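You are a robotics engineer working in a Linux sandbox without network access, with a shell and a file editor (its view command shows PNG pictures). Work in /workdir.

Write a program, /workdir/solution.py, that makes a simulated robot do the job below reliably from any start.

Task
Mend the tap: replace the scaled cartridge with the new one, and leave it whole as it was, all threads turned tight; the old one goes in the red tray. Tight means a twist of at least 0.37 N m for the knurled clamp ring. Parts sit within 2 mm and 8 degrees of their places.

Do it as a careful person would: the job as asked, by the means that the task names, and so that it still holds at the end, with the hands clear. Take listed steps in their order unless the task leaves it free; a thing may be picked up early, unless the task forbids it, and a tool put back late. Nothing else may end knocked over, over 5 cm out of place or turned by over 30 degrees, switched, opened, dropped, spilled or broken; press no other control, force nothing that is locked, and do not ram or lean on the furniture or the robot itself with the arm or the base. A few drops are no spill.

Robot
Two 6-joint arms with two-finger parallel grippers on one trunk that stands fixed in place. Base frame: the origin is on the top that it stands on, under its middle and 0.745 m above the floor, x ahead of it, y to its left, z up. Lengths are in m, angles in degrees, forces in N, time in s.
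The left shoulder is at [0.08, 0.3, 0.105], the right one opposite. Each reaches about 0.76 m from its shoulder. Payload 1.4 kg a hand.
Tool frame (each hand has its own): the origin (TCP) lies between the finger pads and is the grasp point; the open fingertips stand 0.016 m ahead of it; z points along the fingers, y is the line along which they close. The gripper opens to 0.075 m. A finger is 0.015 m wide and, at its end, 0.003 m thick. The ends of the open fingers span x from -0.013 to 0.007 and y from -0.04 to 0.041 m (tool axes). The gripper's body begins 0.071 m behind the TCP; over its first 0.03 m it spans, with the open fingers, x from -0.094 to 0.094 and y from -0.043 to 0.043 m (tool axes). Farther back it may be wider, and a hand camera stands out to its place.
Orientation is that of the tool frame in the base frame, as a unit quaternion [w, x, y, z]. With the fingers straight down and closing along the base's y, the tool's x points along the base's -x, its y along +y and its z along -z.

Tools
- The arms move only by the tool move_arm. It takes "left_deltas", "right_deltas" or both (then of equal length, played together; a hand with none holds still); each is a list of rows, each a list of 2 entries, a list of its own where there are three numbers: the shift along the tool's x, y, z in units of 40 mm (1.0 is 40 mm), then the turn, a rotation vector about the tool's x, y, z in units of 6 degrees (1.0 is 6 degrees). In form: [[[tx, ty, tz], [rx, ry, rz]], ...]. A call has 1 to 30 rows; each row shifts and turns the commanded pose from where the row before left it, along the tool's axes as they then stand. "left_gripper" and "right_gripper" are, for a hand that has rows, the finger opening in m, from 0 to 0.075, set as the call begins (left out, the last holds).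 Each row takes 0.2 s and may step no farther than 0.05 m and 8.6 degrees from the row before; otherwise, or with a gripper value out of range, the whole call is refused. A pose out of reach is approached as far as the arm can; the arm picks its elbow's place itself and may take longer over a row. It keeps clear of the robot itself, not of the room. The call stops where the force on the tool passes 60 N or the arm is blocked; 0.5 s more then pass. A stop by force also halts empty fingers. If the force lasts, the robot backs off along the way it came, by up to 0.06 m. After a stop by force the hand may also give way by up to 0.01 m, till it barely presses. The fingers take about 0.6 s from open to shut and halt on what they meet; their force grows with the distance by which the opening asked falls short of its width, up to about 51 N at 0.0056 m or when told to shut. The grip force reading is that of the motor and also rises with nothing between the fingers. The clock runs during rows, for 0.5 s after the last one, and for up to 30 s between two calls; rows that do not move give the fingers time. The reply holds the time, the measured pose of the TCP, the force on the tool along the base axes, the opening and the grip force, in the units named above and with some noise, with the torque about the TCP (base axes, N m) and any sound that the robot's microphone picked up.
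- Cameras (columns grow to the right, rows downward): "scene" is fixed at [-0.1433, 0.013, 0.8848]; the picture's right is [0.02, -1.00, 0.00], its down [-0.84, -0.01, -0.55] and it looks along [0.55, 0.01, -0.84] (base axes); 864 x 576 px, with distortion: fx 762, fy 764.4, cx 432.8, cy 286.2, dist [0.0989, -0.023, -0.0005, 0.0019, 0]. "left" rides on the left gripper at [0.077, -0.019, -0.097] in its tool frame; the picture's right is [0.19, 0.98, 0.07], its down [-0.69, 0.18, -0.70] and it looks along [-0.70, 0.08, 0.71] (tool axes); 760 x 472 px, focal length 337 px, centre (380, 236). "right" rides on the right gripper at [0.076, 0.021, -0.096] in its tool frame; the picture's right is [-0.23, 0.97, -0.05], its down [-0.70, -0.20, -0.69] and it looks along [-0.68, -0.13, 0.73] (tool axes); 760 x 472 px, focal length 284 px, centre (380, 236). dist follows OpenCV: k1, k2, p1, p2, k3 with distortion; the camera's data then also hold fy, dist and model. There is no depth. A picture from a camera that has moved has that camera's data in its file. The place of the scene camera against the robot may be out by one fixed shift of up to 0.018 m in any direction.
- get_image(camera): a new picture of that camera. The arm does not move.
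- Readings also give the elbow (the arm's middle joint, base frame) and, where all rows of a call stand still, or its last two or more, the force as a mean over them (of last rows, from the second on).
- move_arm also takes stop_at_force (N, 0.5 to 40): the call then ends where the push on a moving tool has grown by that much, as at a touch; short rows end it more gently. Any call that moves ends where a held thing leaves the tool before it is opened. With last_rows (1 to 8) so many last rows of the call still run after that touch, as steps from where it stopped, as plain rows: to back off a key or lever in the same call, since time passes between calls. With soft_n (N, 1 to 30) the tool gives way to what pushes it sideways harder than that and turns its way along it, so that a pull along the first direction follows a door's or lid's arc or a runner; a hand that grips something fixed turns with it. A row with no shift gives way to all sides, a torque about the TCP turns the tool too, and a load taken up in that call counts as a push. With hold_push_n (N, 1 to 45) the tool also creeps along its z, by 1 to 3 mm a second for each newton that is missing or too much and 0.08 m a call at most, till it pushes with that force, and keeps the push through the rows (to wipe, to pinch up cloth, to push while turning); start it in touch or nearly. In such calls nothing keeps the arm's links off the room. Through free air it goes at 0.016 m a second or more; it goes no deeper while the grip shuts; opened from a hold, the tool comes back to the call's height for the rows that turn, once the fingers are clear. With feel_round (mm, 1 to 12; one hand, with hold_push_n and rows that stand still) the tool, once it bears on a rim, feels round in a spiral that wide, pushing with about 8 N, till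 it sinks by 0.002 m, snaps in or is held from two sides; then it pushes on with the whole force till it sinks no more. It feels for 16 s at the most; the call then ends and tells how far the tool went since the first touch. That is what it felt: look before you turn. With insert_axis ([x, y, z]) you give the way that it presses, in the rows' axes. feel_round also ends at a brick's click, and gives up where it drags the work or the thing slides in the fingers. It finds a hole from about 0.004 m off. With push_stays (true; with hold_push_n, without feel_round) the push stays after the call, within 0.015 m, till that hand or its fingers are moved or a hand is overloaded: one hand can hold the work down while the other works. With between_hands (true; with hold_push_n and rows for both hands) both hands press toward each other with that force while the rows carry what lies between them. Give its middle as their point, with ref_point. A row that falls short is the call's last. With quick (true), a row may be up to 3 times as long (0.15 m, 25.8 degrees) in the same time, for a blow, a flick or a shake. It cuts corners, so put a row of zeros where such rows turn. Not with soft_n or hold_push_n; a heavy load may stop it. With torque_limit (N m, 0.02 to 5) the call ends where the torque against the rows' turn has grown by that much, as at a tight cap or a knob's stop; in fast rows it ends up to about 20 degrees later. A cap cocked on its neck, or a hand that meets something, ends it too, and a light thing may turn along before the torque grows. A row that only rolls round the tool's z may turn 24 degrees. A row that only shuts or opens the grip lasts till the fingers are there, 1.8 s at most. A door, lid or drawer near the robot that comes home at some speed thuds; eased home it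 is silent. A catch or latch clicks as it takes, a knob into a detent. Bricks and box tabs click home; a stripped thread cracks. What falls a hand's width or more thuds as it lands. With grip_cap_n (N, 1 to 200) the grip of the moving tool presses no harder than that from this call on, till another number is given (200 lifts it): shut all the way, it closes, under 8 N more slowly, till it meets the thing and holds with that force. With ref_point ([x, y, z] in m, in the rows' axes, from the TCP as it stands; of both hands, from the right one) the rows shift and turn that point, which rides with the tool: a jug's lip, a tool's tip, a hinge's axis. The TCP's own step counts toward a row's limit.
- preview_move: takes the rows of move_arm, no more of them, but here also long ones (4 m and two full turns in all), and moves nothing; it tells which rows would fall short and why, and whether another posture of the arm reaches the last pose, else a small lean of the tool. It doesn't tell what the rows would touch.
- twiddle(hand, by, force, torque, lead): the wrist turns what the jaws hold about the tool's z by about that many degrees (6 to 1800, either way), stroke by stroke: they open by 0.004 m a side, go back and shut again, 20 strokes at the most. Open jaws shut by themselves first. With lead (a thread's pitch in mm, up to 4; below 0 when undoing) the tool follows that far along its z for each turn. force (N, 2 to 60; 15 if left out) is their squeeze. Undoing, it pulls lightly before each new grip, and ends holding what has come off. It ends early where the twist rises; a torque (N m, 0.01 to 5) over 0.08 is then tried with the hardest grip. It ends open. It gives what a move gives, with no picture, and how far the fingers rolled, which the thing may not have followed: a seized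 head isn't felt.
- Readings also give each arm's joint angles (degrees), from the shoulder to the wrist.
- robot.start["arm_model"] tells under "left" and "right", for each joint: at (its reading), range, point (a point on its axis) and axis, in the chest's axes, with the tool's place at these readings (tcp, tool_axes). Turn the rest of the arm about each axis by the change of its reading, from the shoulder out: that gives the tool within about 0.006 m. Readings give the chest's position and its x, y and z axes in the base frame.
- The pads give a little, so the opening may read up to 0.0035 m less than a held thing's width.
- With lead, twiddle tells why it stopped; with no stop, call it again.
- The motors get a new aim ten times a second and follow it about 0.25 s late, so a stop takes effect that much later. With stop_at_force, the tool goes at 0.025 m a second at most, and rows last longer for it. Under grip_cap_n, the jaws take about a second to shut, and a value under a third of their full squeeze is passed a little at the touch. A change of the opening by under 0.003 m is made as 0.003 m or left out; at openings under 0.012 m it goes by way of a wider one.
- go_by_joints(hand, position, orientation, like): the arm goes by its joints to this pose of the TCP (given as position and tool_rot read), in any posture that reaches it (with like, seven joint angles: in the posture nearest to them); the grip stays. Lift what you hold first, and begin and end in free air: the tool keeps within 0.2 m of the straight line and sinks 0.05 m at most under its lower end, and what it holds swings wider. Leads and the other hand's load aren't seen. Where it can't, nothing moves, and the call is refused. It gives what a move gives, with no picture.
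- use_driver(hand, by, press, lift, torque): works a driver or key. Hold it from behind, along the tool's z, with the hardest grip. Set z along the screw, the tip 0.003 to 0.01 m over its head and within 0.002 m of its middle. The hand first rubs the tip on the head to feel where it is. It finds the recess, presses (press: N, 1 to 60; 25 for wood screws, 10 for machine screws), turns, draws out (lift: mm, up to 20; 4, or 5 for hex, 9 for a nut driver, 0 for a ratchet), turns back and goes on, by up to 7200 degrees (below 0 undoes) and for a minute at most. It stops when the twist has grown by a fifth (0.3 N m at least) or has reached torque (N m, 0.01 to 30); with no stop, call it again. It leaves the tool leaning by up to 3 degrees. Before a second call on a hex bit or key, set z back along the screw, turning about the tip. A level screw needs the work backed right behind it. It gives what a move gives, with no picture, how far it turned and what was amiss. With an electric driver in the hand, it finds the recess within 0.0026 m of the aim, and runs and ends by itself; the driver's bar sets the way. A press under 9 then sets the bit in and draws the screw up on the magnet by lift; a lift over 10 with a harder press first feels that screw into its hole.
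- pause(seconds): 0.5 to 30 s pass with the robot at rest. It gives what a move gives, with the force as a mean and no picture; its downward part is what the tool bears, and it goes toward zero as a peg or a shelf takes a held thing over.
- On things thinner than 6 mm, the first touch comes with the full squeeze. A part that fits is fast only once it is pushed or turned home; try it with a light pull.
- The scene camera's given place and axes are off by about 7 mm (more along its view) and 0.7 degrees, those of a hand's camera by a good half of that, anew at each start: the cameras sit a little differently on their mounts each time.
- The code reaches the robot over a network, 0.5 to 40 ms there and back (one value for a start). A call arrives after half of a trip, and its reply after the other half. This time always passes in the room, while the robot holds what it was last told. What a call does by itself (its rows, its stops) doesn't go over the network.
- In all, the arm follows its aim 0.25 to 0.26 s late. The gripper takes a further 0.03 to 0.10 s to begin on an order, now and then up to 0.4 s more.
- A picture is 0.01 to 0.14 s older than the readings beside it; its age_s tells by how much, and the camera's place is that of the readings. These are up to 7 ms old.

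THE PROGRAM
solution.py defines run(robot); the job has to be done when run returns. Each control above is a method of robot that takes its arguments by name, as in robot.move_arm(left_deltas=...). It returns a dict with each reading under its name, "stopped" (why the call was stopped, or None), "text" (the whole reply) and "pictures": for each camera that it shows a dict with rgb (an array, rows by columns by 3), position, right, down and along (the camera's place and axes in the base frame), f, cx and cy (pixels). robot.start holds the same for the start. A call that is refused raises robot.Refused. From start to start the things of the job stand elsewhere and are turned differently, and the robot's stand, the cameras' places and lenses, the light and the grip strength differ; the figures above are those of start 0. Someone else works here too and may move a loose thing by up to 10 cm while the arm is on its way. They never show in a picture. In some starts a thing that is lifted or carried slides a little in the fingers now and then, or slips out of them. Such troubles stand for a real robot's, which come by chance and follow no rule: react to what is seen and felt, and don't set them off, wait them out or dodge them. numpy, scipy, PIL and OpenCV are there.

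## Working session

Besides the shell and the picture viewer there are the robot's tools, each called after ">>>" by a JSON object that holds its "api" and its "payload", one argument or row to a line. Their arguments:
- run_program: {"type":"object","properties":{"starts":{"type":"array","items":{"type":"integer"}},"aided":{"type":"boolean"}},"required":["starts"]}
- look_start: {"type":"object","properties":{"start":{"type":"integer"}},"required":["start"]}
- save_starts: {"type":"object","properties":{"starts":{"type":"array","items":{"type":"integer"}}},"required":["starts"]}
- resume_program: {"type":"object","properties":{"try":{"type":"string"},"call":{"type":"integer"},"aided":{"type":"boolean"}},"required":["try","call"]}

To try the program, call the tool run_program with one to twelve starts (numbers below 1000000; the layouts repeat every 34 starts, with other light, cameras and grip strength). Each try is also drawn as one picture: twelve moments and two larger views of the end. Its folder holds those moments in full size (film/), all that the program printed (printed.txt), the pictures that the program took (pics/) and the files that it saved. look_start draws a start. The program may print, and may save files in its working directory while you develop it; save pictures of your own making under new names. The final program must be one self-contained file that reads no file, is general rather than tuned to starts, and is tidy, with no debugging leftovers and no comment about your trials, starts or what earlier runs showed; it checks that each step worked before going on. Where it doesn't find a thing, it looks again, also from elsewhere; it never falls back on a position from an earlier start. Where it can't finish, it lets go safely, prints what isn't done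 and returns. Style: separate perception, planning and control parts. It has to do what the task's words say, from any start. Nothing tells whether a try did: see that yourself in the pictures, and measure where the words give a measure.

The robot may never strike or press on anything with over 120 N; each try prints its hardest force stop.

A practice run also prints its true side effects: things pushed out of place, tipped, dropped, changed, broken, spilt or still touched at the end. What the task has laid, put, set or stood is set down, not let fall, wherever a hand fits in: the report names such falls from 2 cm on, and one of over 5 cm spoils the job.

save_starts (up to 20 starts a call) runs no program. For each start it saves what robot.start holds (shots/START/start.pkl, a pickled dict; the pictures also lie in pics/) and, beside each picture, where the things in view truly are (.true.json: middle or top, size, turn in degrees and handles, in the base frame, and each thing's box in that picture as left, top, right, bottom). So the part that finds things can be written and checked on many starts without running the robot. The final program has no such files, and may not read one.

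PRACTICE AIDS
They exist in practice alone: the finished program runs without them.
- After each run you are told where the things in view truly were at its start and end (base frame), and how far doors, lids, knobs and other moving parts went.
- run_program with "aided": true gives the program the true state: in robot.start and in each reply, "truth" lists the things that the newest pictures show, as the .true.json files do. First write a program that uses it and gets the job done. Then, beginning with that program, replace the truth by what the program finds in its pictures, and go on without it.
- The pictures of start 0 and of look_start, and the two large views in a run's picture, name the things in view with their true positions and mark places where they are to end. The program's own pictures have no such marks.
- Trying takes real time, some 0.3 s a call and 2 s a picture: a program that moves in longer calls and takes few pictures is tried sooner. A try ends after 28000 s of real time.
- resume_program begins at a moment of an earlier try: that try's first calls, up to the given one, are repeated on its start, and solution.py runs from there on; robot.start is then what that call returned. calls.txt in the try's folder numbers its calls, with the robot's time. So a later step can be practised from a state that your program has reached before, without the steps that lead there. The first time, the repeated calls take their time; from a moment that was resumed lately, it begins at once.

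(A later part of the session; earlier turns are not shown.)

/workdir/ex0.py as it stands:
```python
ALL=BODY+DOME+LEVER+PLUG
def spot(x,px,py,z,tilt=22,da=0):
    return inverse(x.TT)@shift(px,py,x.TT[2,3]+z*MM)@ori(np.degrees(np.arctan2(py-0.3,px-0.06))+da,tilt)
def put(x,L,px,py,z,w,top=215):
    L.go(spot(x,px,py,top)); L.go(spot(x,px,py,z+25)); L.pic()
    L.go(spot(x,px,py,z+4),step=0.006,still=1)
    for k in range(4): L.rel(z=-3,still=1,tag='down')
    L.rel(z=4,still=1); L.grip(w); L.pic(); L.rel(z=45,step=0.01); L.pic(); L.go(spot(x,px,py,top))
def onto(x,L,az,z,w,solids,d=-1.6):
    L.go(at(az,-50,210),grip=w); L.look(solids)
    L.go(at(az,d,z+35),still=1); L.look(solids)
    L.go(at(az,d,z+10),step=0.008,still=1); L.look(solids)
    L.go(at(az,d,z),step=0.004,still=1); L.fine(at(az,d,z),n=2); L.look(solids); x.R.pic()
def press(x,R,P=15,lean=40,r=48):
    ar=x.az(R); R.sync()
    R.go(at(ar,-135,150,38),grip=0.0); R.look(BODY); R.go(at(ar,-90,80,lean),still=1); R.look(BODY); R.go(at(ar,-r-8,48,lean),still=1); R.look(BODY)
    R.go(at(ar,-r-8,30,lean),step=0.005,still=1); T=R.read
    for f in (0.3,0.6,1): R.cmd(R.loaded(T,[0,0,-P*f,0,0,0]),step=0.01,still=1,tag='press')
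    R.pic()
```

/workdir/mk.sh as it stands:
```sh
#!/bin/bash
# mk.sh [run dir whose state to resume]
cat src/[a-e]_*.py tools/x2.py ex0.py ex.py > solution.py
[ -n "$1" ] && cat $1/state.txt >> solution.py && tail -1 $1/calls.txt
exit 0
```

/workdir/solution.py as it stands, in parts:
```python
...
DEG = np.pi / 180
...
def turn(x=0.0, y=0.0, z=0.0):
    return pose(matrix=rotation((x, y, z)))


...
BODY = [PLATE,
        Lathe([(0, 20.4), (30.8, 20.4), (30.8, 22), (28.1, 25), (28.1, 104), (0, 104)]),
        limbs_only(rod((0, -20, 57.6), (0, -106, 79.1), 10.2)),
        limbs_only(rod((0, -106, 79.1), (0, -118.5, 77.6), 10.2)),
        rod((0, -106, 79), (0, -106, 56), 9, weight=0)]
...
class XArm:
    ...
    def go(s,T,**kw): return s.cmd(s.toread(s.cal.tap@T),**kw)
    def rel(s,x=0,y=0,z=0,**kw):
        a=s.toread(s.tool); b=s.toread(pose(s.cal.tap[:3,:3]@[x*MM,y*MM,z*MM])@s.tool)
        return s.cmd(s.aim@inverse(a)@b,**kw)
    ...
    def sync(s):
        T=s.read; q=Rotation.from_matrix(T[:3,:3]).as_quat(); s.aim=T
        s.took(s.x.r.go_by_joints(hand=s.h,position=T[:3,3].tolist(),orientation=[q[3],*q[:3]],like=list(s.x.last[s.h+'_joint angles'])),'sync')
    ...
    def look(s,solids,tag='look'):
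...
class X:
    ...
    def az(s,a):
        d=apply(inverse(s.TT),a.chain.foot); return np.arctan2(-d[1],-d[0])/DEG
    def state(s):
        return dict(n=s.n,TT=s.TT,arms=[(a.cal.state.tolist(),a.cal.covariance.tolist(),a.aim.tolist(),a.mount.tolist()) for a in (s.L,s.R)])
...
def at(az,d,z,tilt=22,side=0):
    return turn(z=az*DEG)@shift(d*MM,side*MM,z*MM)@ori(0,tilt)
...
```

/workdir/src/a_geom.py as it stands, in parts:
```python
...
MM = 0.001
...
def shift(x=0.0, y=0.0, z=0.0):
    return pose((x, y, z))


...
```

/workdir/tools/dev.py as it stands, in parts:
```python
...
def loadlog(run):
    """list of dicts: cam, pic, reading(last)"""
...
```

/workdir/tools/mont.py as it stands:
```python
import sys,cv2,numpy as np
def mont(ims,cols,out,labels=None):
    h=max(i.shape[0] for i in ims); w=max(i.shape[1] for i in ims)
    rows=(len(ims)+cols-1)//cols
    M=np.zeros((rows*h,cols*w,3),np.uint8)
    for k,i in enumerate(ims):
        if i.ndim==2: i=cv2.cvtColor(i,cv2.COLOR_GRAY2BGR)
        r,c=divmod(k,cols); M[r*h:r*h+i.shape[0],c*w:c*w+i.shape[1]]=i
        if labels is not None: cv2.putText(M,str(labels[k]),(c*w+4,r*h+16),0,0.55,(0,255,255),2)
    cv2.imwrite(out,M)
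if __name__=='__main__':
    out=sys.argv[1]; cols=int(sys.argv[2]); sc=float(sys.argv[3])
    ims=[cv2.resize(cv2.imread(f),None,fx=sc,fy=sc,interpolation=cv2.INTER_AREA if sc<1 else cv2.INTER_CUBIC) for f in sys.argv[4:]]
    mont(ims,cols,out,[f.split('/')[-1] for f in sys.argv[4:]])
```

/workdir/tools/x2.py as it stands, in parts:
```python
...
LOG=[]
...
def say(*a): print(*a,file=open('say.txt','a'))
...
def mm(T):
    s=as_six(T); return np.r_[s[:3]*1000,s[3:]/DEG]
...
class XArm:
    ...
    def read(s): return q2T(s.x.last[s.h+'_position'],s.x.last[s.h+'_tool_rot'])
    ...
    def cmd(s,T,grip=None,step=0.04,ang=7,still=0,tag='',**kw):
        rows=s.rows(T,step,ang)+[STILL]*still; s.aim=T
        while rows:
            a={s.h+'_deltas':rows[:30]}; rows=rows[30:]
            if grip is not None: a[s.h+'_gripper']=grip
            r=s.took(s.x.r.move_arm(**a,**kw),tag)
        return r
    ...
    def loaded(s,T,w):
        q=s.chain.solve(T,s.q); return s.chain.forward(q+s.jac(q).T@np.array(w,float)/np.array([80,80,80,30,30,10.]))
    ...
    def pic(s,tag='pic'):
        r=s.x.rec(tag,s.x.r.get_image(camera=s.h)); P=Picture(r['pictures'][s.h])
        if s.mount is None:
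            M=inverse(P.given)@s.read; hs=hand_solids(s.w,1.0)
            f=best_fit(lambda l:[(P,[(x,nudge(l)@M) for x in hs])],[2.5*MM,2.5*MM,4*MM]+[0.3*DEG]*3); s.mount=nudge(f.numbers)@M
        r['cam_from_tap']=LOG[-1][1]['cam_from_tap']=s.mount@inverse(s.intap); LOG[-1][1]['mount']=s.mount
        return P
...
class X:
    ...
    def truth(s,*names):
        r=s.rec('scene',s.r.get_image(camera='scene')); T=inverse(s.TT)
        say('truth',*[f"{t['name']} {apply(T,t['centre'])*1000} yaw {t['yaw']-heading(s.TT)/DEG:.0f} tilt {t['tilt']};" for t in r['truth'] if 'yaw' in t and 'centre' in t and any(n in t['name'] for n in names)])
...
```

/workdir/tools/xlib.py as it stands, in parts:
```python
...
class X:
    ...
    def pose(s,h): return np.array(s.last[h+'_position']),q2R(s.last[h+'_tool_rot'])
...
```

View /workdir/view/a.png

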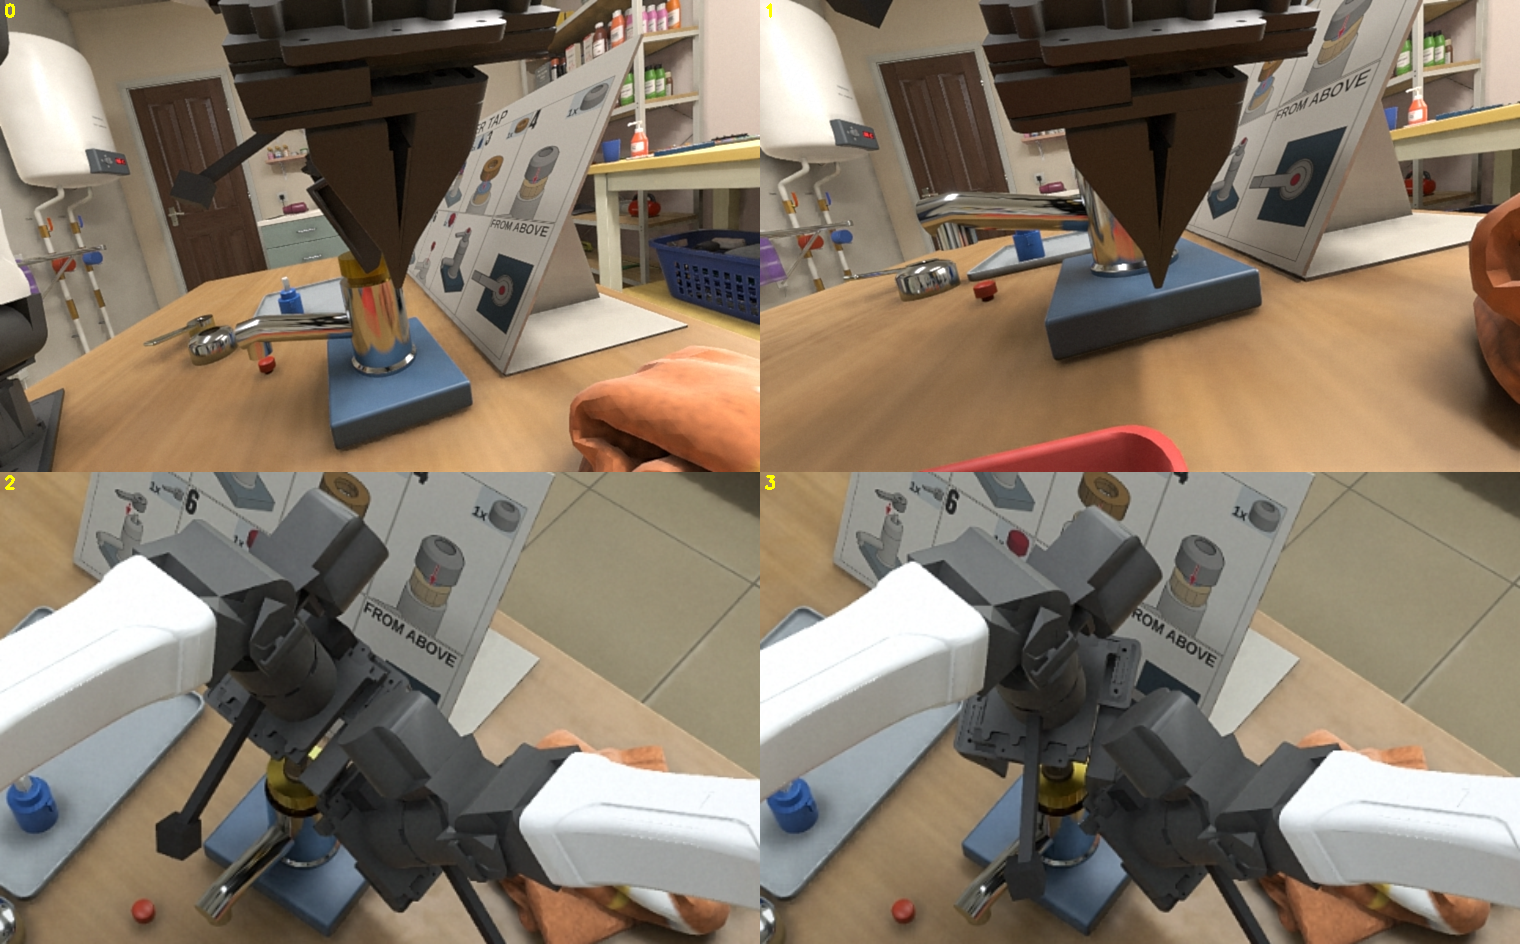

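View /workdir/runs/013_start0/film/10_198s.png

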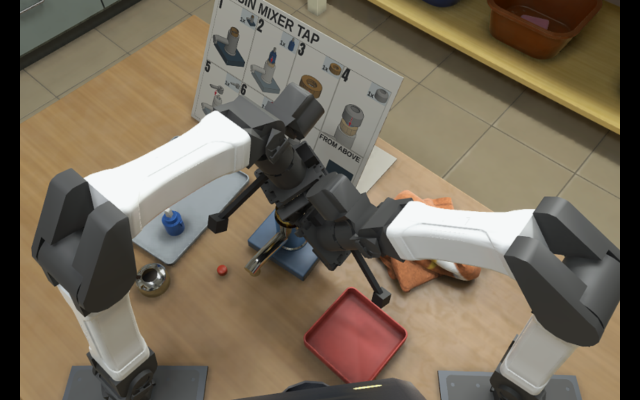

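```bash
cd /workdir
cat > ex.py <<'E'
def steps(x,L,R):
    x.n=312; L.aim=L.read; T0=L.read; T=T0; P=0
    for k in range(22):
        up=(L.read[2,3]-T0[2,3]); 
        moved=up-(T[2,3]-T0[2,3])
        T=shift(z=up)@T0
        if up>40*MM: break
        P=P+1.5 if moved<1*MM else P
        r=L.cmd(L.loaded(T,[0,0,P,0,0,0]),still=1,tag='pull %.1f'%P)
        say('   rel',mm(pose(L.read[:3,3]-T0[:3,3],L.read[:3,:3]@T0[:3,:3].T)))
    L.pic(); R.pic(); x.truth('scaled','basin')
E
./mk.sh runs/012_start0; sed -n '/^310 /,/^313 /p' runs/012_start0/calls.txt
```

```text
326 315.6 s get_image
310 306.1 s move_arm
311 306.1 s get_image
312 306.1 s get_image
313 307.1 s move_arm
```

>>> {"api": "resume_program", "payload": {
  "try": "012_start0",
  "call": 312,
  "aided": true
}}

```text
start 0: the program ran to its end; ended at 326 s after 24 calls; force stops 0; side effects: mt worn is still touched; picture: runs/014_start0/film.png
truly, at the start (base frame, m): spare basin mixer middle [0.307, 0.074, 0.055], turned -125.0 degrees; new cartridge middle [0.359, 0.284, 0.033], turned -17.0 degrees; dome cover middle [0.333, 0.056, 0.115], turned -125.0 degrees; mixer lever middle [0.306, 0.075, 0.152], turned -125.0 degrees; lever plug middle [0.333, 0.056, 0.162], turned -125.0 degrees; red tray top [0.148, -0.054, -0.001], turned -131.0 degrees; grey spares tray middle [0.431, 0.299, 0.001], turned -123.0 degrees; orange t-shirt middle [0.337, -0.19, 0.017], its own corners (two of the hem, then the upper outer ends) [[0.39, -0.205, -0.002], [0.33, -0.192, -0.004], [0.352, -0.121, -0.004], [0.296, -0.306, -0.004]], the middle of its top edge [0.279, -0.187, -0.003], 22% lying open; mixer leaflet middle [0.59, 0.073, 0.127], turned -128.0 degrees; red tray middle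 [0.148, -0.054, 0.009], turned -131.0 degrees
truly, at the end (base frame, m): spare basin mixer middle [0.305, 0.077, 0.055], turned -124.0 degrees; new cartridge middle [0.359, 0.284, 0.033], turned -17.0 degrees; knurled clamp ring middle [0.339, 0.173, 0.003], turned 92.0 degrees; dome cover middle [0.249, 0.306, 0.011], turned -82.0 degrees; mixer lever middle [0.232, 0.39, 0.012], turned -57.0 degrees; lever plug middle [0.27, 0.186, 0.003], turned -112.0 degrees; scaled cartridge middle [0.342, 0.048, 0.19], turned -125.0 degrees; red tray top [0.148, -0.054, -0.001], turned -131.0 degrees; red tray middle [0.148, -0.054, 0.009], turned -131.0 degrees; orange t-shirt middle [0.337, -0.19, 0.017], its own corners (two of the hem, then the upper outer ends) [[0.39, -0.205, -0.002], [0.33, -0.192, -0.004], [0.352, -0.121, -0.004], [0.296, -0.306, -0.004]], the middle of its top edge [0.279, -0.187, -0.003], 22% lying open; mixer leaflet middle [0.59, 0.073, 0.127], turned -128.0 degrees; grey spares tray middle [0.431, 0.299, 0.001], turned -123.0 degrees
```

```bash
cd /workdir; cat runs/014_start0/say.txt | sed 's/spare basin mixer//; s/  */ /g; s/ p \[[^]]*\] err \[[^]]*\] rot \[[^]]*\]//; s/ t [0-9.]*//' | cut -c1-200 | paste - - 
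```

```text
#313 pull 1.5 l F [1.6, -1.6, -0.9] T [0.08, 0.02, 0.01] dq [-0. -0.1 -0.6 0. -0.1 -0. ] w 0.0083 51.2	 rel [ 0.1 0.3 0.4 -0.1 -0.2 0.1]
#314 pull 3.0 l F [0.9, -0.8, -3.7] T [0.02, 0.02, 0.02] dq [-0.1 -0.6 -1. -0.1 -0.2 -0.1] w 0.0083 51.0	 rel [ 0. -0.1 0.5 -0.1 -0.2 0.1]
#315 pull 4.5 l F [0.6, -0.6, -3.9] T [0.01, -0.02, 0.05] dq [-0.1 -1. -1.2 -0.4 -0.1 0. ] w 0.0083 50.5	 rel [ 0. -0.3 0.8 -0.1 -0.2 -0. ]
#316 pull 6.0 l F [0.3, -0.3, -6.9] T [-0.1, -0.11, -0.01] dq [-0. -1.3 -1.7 -0.5 -0. 0.1] w 0.0083 50.9	 rel [ 0.1 -0.3 0.9 -0.2 -0.2 -0. ]
#317 pull 7.5 l F [4.2, -3.2, -4.7] T [-0.08, -0.05, 0.03] dq [-0. -1.7 -1.9 -0.9 -0.3 0.1] w 0.0083 51.3	 rel [ 0.6 0.5 1.8 -0. -0.4 0.1]
#318 pull 9.0 l F [0.3, -1.0, -10.5] T [-0.05, -0.06, 0.0] dq [-0.1 -2. -2.4 -0.9 -0.3 0.1] w 0.0083 51.3	 rel [ 0.4 0.2 1.8 -0. -0.4 0.1]
#319 pull 10.5 l F [-0.1, -1.1, -13.3] T [-0.12, -0.12, 0.03] dq [-0. -2.6 -2.5 -1.3 -0.3 0.1] w 0.0083 51.4	 rel [ 0.5 0. 2. 0. -0.3 0.1]
#320 pull 12.0 l F [-0.2, -0.2, -13.5] T [-0.08, -0.11, -0.01] dq [-0.1 -2.9 -2.9 -1.4 -0.3 0.1] w 0.0083 51.1	 rel [ 0.7 -0.2 2.4 -0. -0.4 0.1]
#321 pull 13.5 l F [2.5, -2.5, -13.9] T [-0.23, -0.18, 0.04] dq [-0.1 -3.2 -3.3 -1.6 -0.3 0.1] w 0.0083 50.9	 rel [ 0.5 -0.1 2.9 -0. -0.4 0.1]
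#322 pull 15.0 l F [0.5, -0.3, -14.9] T [-0.12, -0.13, 0.0] dq [-0.1 -3.7 -3.3 -2.3 -0.3 0.2] w 0.0083 51.5	 rel [-0.4 0.5 3.6 0.2 -0.1 0. ]
#323 pull 16.5 l F [1.6, -0.7, -14.7] T [-0.13, -0.12, 0.01] dq [-0. -4. -3.8 -2.6 -0.3 0.2] w 0.0083 51.3	 rel [-0.3 1.1 4.3 0.2 -0. 0.2]
#324 pull 18.0 l F [0.4, -1.6, -17.4] T [-0.15, -0.16, 0.03] dq [-0.1 -4.3 -4. -3.1 -0.4 0.1] w 0.0083 50.8	 rel [-1.3 1.5 6.1 0.3 -0.1 0.2]
#325 pull 18.0 l F [1.1, -1.5, -16.6] T [-0.14, -0.08, -0.05] dq [-0.1 -4.3 -3.9 -3.4 -0.2 0.2] w 0.0083 50.8	 rel [-2.3 2.1 7.7 0.4 0.2 0. ]
#326 pull 18.0 l F [0.4, -0.7, -16.6] T [-0.1, -0.09, 0.02] dq [-0.1 -4.3 -3.9 -3.5 -0.3 0.2] w 0.0083 51.1	 rel [-2.5 2.5 9.2 0.5 0.2 0.1]
#327 pull 18.0 l F [1.1, -0.6, -16.9] T [-0.14, -0.07, 0.03] dq [-0.1 -4.2 -3.9 -3.6 -0.2 0.2] w 0.0083 50.9	 rel [-2.9 2.6 11.5 0.4 0.2 0. ]
#328 pull 18.0 l F [0.6, -0.9, -16.7] T [-0.08, -0.12, 0.0] dq [-0.1 -4.1 -4. -3.5 -0.2 0.2] w 0.0083 51.2	 rel [-2.9 2.8 13.6 0.4 0.2 0. ]
#329 pull 18.0 l F [-2.9, 1.9, -17.1] T [-0.1, -0.15, 0.04] dq [-0. -4.1 -3. -4. -0.2 0.2] w 0.0083 50.8	 rel [-1.7 2.1 20.5 0.1 -0.1 0.1]
#330 pull 18.0 l F [1.0, -0.9, -17.4] T [-0.12, -0.05, -0.02] dq [-0.2 -3.8 -4. -4. -0.3 0.1] w 0.0083 51.2	 rel [-4.9 4.2 23.7 0.6 0.3 0.1]
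#331 pull 18.0 l F [-0.4, 1.9, -18.6] T [-0.12, -0.1, 0.0] dq [-0.1 -3.7 -4.2 -3.9 -0.2 0.1] w 0.0083 51.2	 rel [-5.1 4.8 27. 0.4 0.4 0.2]
#332 pull 18.0 l F [-0.3, 0.0, -17.0] T [-0.04, 0.01, 0.02] dq [-0.1 -3.5 -4. -4.1 -0.2 0. ] w 0.0083 51.5	 rel [-5.9 5.2 31.4 0.4 0.4 0.2]
#333 pull 18.0 l F [0.6, 0.2, -1.6] T [0.03, 0.05, 0.02] dq [-0.2 -0.6 -0.4 -1.5 -0.4 0.1] w 0.0083 50.5	 rel [ 4.7 -4.6 78.7 -5.8 -6.4 0.1]
truth [ -1.1 -35. 60. ] yaw 1 tilt 0; scaled cartridge [ 1.4 12. 195. ] yaw 0 tilt 9;	
```

```bash
cd /workdir
python3 - <<'E'
s=open('ex0.py').read()
s=s[:s.index('def press')]+'''def press(x,R,P=15,lean=52,r=48):
    ar=x.az(R); R.sync()
    tip=lambda d,z,l=lean,roll=90: at(ar,d,z,l)@turn(z=roll*DEG)@shift(-1.6*MM,0,-14*MM)
    R.go(at(ar,-160,170,45),grip=0.0); R.look(BODY); R.go(tip(-120,90),still=1); R.look(BODY); R.go(tip(-r-5,40),still=1); R.look(BODY)
    R.go(tip(-r,27),step=0.005,still=1); R.look(BODY); R.go(tip(-r,19),step=0.003,still=1); T=R.read
    for f in (0.5,1): R.cmd(R.loaded(T,[0,0,-P*f,0,0,0]),step=0.01,still=1,tag='press')
    R.look(BODY); return T
def pull(L,travel,P=3):
    T0=L.read; T=T0
    for k in range(30):
        up=(L.read[2,3]-T0[2,3]); moved=up-(T[2,3]-T0[2,3]); T=shift(z=up)@T0
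        if up>travel: break
        P=P+2.5 if moved<2*MM else P
        r=L.cmd(L.loaded(T,[0,0,P,0,0,0]),still=1,tag='pull %.1f'%P)
    L.cmd(shift(z=up)@T0,still=1)
'''
open('ex0.py','w').write(s)
E
cat > ex.py <<'E'
def steps(x,L,R):
    x.n=312; L.aim=L.read; az=x.az(L); ar=x.az(R)
    T=press(x,R); x.truth('basin')
    pull(L,40*MM); x.truth('basin','scaled'); L.pic()
    R.cmd(T,step=0.01); R.rel(z=15); R.rel(x=-70*np.cos(ar*DEG),y=-70*np.sin(ar*DEG),z=50); R.go(at(ar,-135,185,38),grip=0.075); R.look(BODY); L.sync(); L.pic()
    L.go(spot(x,0.2,-0.0,215)); L.pic(); R.go(at(ar,-100,200,25)); R.look(BODY); R.go(at(ar,-180,200,38))
    put(x,L,0.148,-0.054,152-86+4,0.04); x.truth('scaled')
    for a,d,z,t in ((az,-30,180,22),(az+50,0,165,15),(az-50,0,165,15),(az,-5,150,10)):
        L.go(at(a,d,z,t),grip=0.075,still=1); L.look(BODY)
    L.go(at(az,-30,215))
    for z,da,t in ((150,0,22),(100,0,22),(100,60,22),(100,-60,22),(75,0,22),(75,60,22),(75,-60,22)):
        L.go(spot(x,0.359,0.284,z,t,da),still=1); L.pic('new')
E
./mk.sh runs/014_start0; python3 - <<'E'
import re
s=open('/workdir/solution.py').read()
a=open('/workdir/runs/012_start0/state.txt').read()
open('/workdir/solution.py','w').write(s[:s.index('STATE={')]+a)
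E
```

```text
336 326.3 s get_image
```

>>> {"api": "resume_program", "payload": {
  "try": "012_start0",
  "call": 312,
  "aided": true
}}

```text
start 0: the program ran to its end; ended at 388 s after 80 calls; force stops 0; side effects: mt worn was dropped, not set down; picture: runs/015_start0/film.png
truly, at the start (base frame, m): spare basin mixer middle [0.307, 0.074, 0.055], turned -125.0 degrees; new cartridge middle [0.359, 0.284, 0.033], turned -17.0 degrees; dome cover middle [0.333, 0.056, 0.115], turned -125.0 degrees; mixer lever middle [0.306, 0.075, 0.152], turned -125.0 degrees; lever plug middle [0.333, 0.056, 0.162], turned -125.0 degrees; red tray top [0.148, -0.054, -0.001], turned -131.0 degrees; grey spares tray middle [0.431, 0.299, 0.001], turned -123.0 degrees; orange t-shirt middle [0.337, -0.19, 0.017], its own corners (two of the hem, then the upper outer ends) [[0.39, -0.205, -0.002], [0.33, -0.192, -0.004], [0.352, -0.121, -0.004], [0.296, -0.306, -0.004]], the middle of its top edge [0.279, -0.187, -0.003], 22% lying open; mixer leaflet middle [0.59, 0.073, 0.127], turned -128.0 degrees; red tray middle [0.148, -0.054, 0.009], turned -131.0 degrees
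truly, at the end (base frame, m): spare basin mixer middle [0.308, 0.075, 0.055], turned -124.0 degrees; new cartridge middle [0.359, 0.284, 0.033], turned -17.0 degrees; knurled clamp ring middle [0.339, 0.173, 0.003], turned 92.0 degrees; dome cover middle [0.249, 0.306, 0.011], turned -82.0 degrees; mixer lever middle [0.232, 0.39, 0.012], turned -57.0 degrees; lever plug middle [0.27, 0.186, 0.003], turned -112.0 degrees; scaled cartridge middle [0.231, 0.034, 0.012], turned 150.0 degrees; red tray top [0.148, -0.054, -0.001], turned -131.0 degrees; grey spares tray middle [0.431, 0.299, 0.001], turned -123.0 degrees; red tray middle [0.148, -0.054, 0.009], turned -131.0 degrees; orange t-shirt middle [0.337, -0.19, 0.017], its own corners (two of the hem, then the upper outer ends) [[0.39, -0.205, -0.002], [0.33, -0.192, -0.004], [0.352, -0.121, -0.004], [0.296, -0.306, -0.004]], the middle of its top edge [0.279, -0.187, -0.003], 22% lying open; mixer leaflet middle [0.59, 0.073, 0.127], turned -128.0 degrees
```

```bash
cd /workdir; cat > tools/short.sh <<'E'
#!/bin/bash
cat runs/$1*/say.txt | sed 's/spare basin mixer//; s/  */ /g; s/ rot \[[^]]*\]//; s/ T \[[^]]*\]//; s/ dq \[[^]]*\]//; s/ t [0-9.]*//; s/hand out of reach, approached as far as the arm can//' | cut -c1-${2:-190}
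E
chmod +x tools/short.sh; tools/short.sh 015; python3 - <<'E'
exec(open('/workdir/tools/dev.py').read())
O,L=loadlog('015_start0')
print([(i,o['tag'],o['cam']) for i,o in enumerate(O)])
ims=[np.ascontiguousarray(o['pic'].rgb[::-1,::-1,::-1].astype(np.uint8)) if o['cam']!='scene' else cv2.resize(o['pic'].rgb[...,::-1].astype(np.uint8),(760,472)) for o in O]
pickle.dump(ims,open('/tmp/ims.pkl','wb'))
mont([cv2.resize(i,None,fx=0.7,fy=0.7) for i in ims[1:13]],3,'view/a.png',list(range(1,13)))
E
```

```text
#313 sync r p [138.7 -3.7 188.9] err [ 0. -0.6 0. ] F [0.3, 0.2, 0.2] w 0.075 0.2
#314 r p [159.7 -5.7 171.2] err [ 0.8 -0.3 0.7] F [0.3, 1.1, 0.8] w 0.0 37.1
#315 look right sup 0.52 n 644 change [ 0.8 1.7 -2.8 0.1 0.2 0.2] p [162.2 -7.4 172.6]
#316 r p [129.9 -2.2 100.9] err [0.2 0.5 1.9] F [0.0, 0.9, 0.2] w 0.0 37.4
#317 look right sup 0.46 n 550 change [ 1. -2. -0.7 0.1 0.1 -0.2] p [131.6 -3.3 99.7]
#318 r p [66.4 -1. 47.1] err [-1.3 -2.2 -1.3] F [-1.5, -1.7, -0.5] w 0.0 37.6
#319 look right sup 0.36 n 532 change [-1.4 -1.6 -0.7 -0. 0.3 -0. ] p [68. 0.3 46.2]
#320 r p [60.7 -0.8 35.9] err [-1. -1.5 -0.2] F [-0.4, 0.0, 0.7] w 0.0 37.6
#321 look right sup 0.35 n 533 change [-0.1 -0.6 0.4 0.1 0.1 -0. ] p [60.8 -0.7 35.2]
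#322 r p [56.1 -0.2 34.3] err [2. 1.7 6.3] F [-0.8, -0.2, 1.9] w 0.0 36.9
#323 press r p [56.2 -0.7 33.4] err [14.2 17.2 33.8] F [-0.5, 0.0, 4.8] w 0.0 37.5
#324 press r p [56.9 -2.5 31.6] err [29.4 36.9 63.6] F [-1.0, -3.7, 10.8] w 0.0 37.1
#325 look right sup 0.39 n 549 change [-2.5 2.5 -0.8 -0.6 -0.4 -0.2] p [56.2 -0. 34.2]
truth [ -1.2 -31.4 60. ] yaw 1 tilt 0;
#327 pull 5.5 l p [ -1.1 -0.4 153.2] err [ -4. 4. -15.8] F [1.0, -2.3, -2.3] w 0.0083 50.9
#328 pull 8.0 l p [ -1.2 -0.3 153.7] err [ -5.6 5.7 -24.4] F [0.6, -0.8, -5.3] w 0.0083 50.6
#329 pull 10.5 l p [ -1.7 -0.1 154. ] err [ -6.8 7.5 -32.6] F [0.5, -1.4, -10.7] w 0.0083 51.2
#330 pull 13.0 l p [ -1.8 0.1 154.6] err [ -8. 8.9 -40.4] F [1.8, -1.7, -9.8] w 0.0083 50.9
#331 pull 15.5 l p [ -2. 0.3 155. ] err [ -9. 10.2 -48.8] F [0.9, 0.4, -14.7] w 0.0083 50.5
#332 pull 18.0 l p [ -2. -0.1 157.4] err [-10.4 11.5 -55.1] F [1.4, -1.9, -16.7] w 0.0083 51.3
#333 pull 18.0 l p [ -1.7 0.3 159.4] err [-10.2 10.9 -55.5] F [0.8, -0.7, -17.4] w 0.0083 50.8
#334 pull 18.0 l p [ -2. -0. 162.7] err [-10. 11.1 -54.1] F [1.0, 0.4, -17.9] w 0.0083 51.2
#335 pull 18.0 l p [ -1.6 -0.3 165.3] err [-10.2 10.5 -54.7] F [2.2, -0.2, -16.4] w 0.0083 51.4
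#336 pull 18.0 l p [ -1.8 -0.3 173.5] err [ -9.9 10.5 -48.9] F [2.1, -1.7, -13.3] w 0.0083 50.6
#337 pull 18.0 l p [ -1.5 -1. 179.8] err [ -9.7 9.8 -50.5] F [3.5, -3.8, -13.3] w 0.0083 50.9
#338 pull 18.0 l p [ -0.9 6.9 224.4] err [-4. 5.2 -9.8] F [0.0, 0.9, -2.1] w 0.0083 51.2
#339 l p [ -1.7 -2.6 224.9] err [-1.9 1.9 -1.6] F [-1.5, 1.7, -2.8] w 0.0083 50.9
truth [ -1.2 -31.4 60. ] yaw 1 tilt 0; scaled cartridge [ -1.9 -2.5 194. ] yaw 1 tilt 0;
#342 r p [54.3 2.6 37.8] err [0.7 0.5 1. ] F [-0.7, -1.2, 0.1] w 0.0 37.4
#343 r p [56.6 2. 48.8] err [-1. -1.3 -2.8] F [0.6, 0.2, -1.8] w 0.0 37.0
#344 r p [122.2 -1.8 102. ] err [1.3 2.4 1.2] F [0.4, 0.9, -0.8] w 0.0 37.1
#345 r p [135.2 -6.4 184.7] err [-0.3 -0.2 -0.9] F [0.0, -1.9, -2.2] w 0.075 0.0
#346 look right sup 0.54 n 622 change [ 0.8 2.1 -1.8 0. 0.1 0.5] p [136.8 -8.6 185.6]
#347 sync l p [ -1.8 -2.8 224.5] err [-0.1 0.2 -0.4] F [-0.2, -0.1, -1.3] w 0.0083 51.1
#349 l p [ 64. -44.8 215.2] err [61.6 29.3 -0.4] F [5.9, 1.3, 1.6] w 0.0083 51.2 left : row 4 (row 4: the arm would meet the other arm; short by 0.02 m and 4.0 degrees)
resync
#351 r p [145.2 -11.5 181.9] err [-30.5 -35.6 -15.6] F [-3.7, -2.9, -0.9] w 0.075 0.0 right : row 1 (row 1: the arm would meet the other arm; short by 0.019 m and 6.0 degrees)
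resync
#352 look right sup 0.55 n 649 change [ 0.3 2.1 -0.4 -0.3 0.1 -0.1] p [145.5 -13.7 182.1]
#353 r p [171.9 -6.9 202.4] err [4.4 5.9 2.7] F [-1.3, 0.9, -0.4] w 0.075 0.0
#354 l p [ 93.9 -56. 219.3] err [88.1 65.2 2.4] F [5.1, 5.7, -2.9] w 0.0083 51.2 left : row 1 (row 1: the arm would meet the other arm; short by 0.004 m and 1.0 degrees)
resync
#355 l p [ 94. -56.1 219.3] err [ 87.5 66.9 122.7] F [4.9, 3.1, -0.5] w 0.0083 51.2 left : row 1 (row 1: the arm would meet the other arm; short by 0.033 m and 4.0 degrees)
resync
#357 l p [ 94. -56.1 219.3] err [ 87.6 67.1 143.5] F [5.1, 3.5, -0.4] w 0.0083 51.4 left : row 1 (row 1: the arm would meet the other arm; short by 0.006 m and 1.0 degrees)
resync
#358 l p [ 94. -56.1 219.3] err [0. 0. 0.] F [5.0, 3.3, -1.2] w 0.0083 50.6 left : row 1 (row 1: the arm would meet the other arm; short by 0.006 m and 1.0 degrees)
resync
#359 down l p [ 94. -56.1 219.3] err [-0. 0. 3.] F [4.8, 2.6, -0.1] w 0.0083 51.0
#360 down l p [ 94. -56.1 219.3] err [-0. 0. 6.1] F [5.3, 3.7, -0.9] w 0.0083 51.1
#361 down l p [ 94. -56.1 219.3] err [-0. 0. 9.1] F [5.0, 3.1, 0.4] w 0.0083 51.3 left : row 1 (row 1: the arm would meet the other arm; short by 0.003 m and 0.0 degrees)
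resync
#362 down l p [ 94. -56.1 219.3] err [-0. 0. 3.] F [5.5, 3.6, -0.8] w 0.0083 50.6 left : row 1 (row 1: the arm would meet the other arm; short by 0.003 m and 0.0 degrees)
resync
#363 l p [ 94. -57.3 220.5] err [-1. 0.6 -3. ] F [5.0, 3.6, -2.4] w 0.0083 50.7
#364 l p [ 85.4 -54.9 221.5] err [ 6. 6.2 -2.2] F [6.4, 5.3, -1.3] w 0.0394 0.1 heard: thud
#366 l p [ 79.1 -61.4 243.3] err [ 3.9 13.6 -27.1] F [7.2, 4.9, -5.3] w 0.0394 0.0 left : row 5 (row 5: the arm would meet the other arm; short by 0.009 m and 0.0 degrees)
resync
#368 l p [ 79.1 -61.4 243.3] err [92.6 80.5 25.3] F [5.9, 5.2, -6.4] w 0.0394 0.2 left : row 1 (row 1: the arm would meet the other arm; short by 0.031 m and 6.0 degrees)
resync
truth scaled cartridge [ 76.5 -70.9 17. ] yaw 275 tilt 90;
#370 l p [ 35. -20.1 188.6] err [-15. -36.6 10.3] F [1.6, -2.1, -0.1] w 0.0745 0.0
#371 look left sup 0.64 n 216 change [ 1. -0.9 0.8 0.2 0.3 0.6] p [ 35.8 -20.8 187.6]
#372 l p [ 43.5 9.5 176.9] err [-18.8 -40.8 13.5] F [-1.4, 1.9, -2.8] w 0.0745 0.1
#373 look left sup 0.46 n 494 change [ 1.9 -1.4 -2.6 0.2 -0.4 0.2] p [ 45.9 8.3 179.1]
#374 l p [ 40.8 10. 175.1] err [-17.8 -40.1 13.5] F [-1.1, 1.3, -0.6] w 0.0745 0.1
#375 look left sup 0.36 n 38 change [-0.4 -0.4 0.9 0.2 -0. 0. ] p [ 41.7 9.9 174.4]
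#376 l p [ 42.6 4.6 163.5] err [-18.1 -41.4 15.1] F [-0.7, 1.2, -0.9] w 0.0745 0.1
#377 look left sup 0.64 n 256 change [-0.8 0.9 -1.2 0.1 -0. 0.4] p [ 41.7 5.3 164.8]
#378 l p [ 32.9 -22.8 223.6] err [-15.8 -33.7 10.9] F [-1.1, -0.7, -0.3] w 0.0745 0.1
#379 l p [-165.7 -79.3 138.3] err [ 3.9 -47.6 -9.7] F [-0.2, -0.5, 0.7] w 0.0745 0.1
#381 l p [-162.2 -77. 89.8] err [ 3.1 -52. -9.7] F [0.6, 0.4, 0.9] w 0.0745 0.1
#383 l p [-161.3 -76.5 87. ] err [ 3.5 -53.6 -12.2] F [-0.9, 0.2, 0.0] w 0.0745 0.0
#385 l p [-161.7 -77.2 86.5] err [ 3.3 -52.2 -12.7] F [-2.8, -0.4, -0.8] w 0.0745 0.0
#387 l p [-159.7 -75.4 63.5] err [ 3.5 -55.2 -10.6] F [0.9, -0.1, 0.6] w 0.0745 0.0
#389 l p [-158.7 -77.1 62.4] err [ 1.6 -55.7 -12.2] F [-2.0, 0.3, -0.5] w 0.0745 0.1
#391 l p [-159.3 -76.6 61.7] err [ 2.2 -54.7 -12.7] F [-0.7, 0.1, -0.6] w 0.0745 0.0
[(0, 'start', 'right'), (1, 'look', 'right'), (2, 'look', 'right'), (3, 'look', 'right'), (4, 'look', 'right'), (5, 'look', 'right'), (6, 'scene', 'scene'), (7, 'scene', 'scene'), (8, 'pic', 'left'), (9, 'look', 'right'), (10, 'pic', 'left'), (11, 'pic', 'left'), (12, 'look', 'right'), (13, 'pic', 'left'), (14, 'pic', 'left'), (15, 'pic', 'left'), (16, 'scene', 'scene'), (17, 'look', 'left'), (18, 'look', 'left'), (19, 'look', 'left'), (20, 'look', 'left'), (21, 'new', 'left'), (22, 'new', 'left'), (23, 'new', 'left'), (24, 'new', 'left'), (25, 'new', 'left'), (26, 'new', 'left'), (27, 'new', 'left')]
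```

View /workdir/view/a.png

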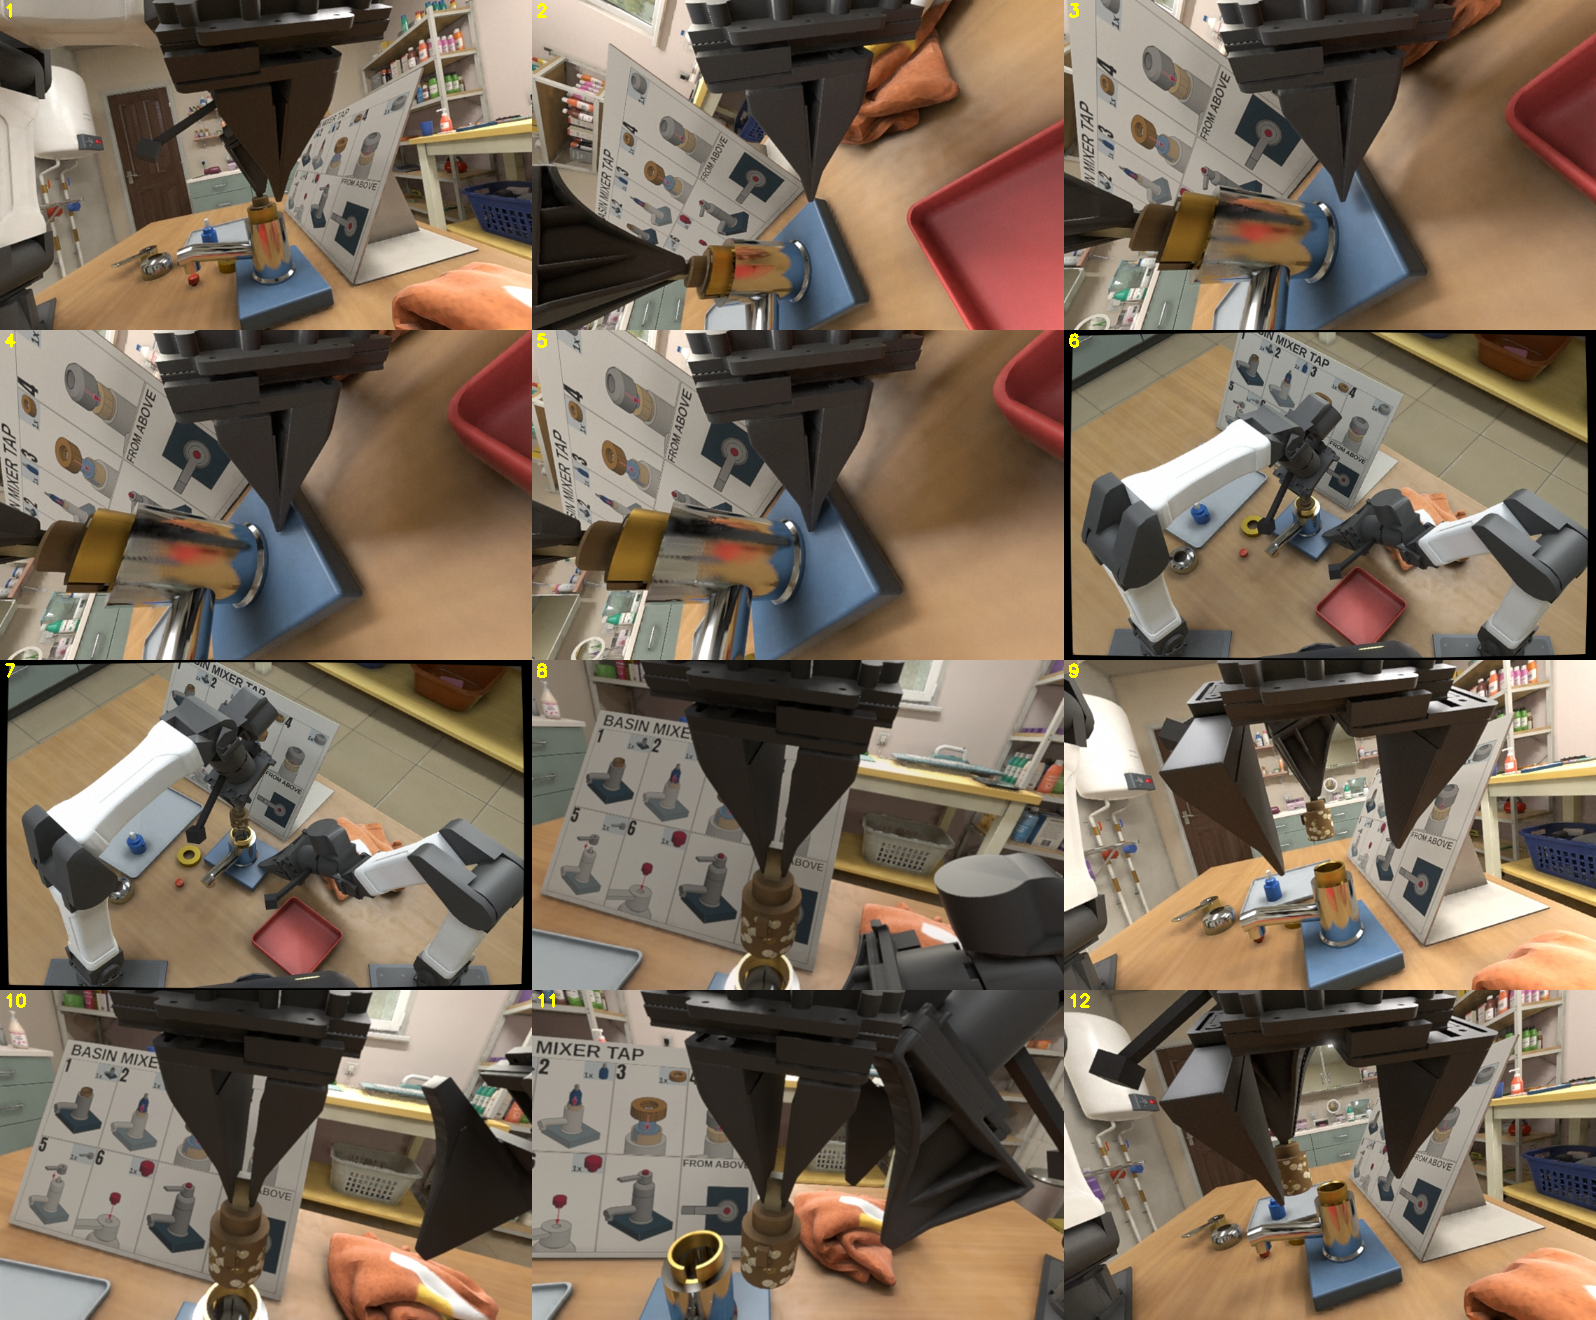

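```bash
cd /workdir
python3 - <<'E'
exec(open('/workdir/tools/dev.py').read())
ims=pickle.load(open('/tmp/ims.pkl','rb'))
mont([cv2.resize(ims[i],None,fx=0.7,fy=0.7) for i in (17,18,20,21,22,23,24,25,26,27)],3,'view/a.png',(17,18,20,21,22,23,24,25,26,27))
E
```

```text
(no output)
```

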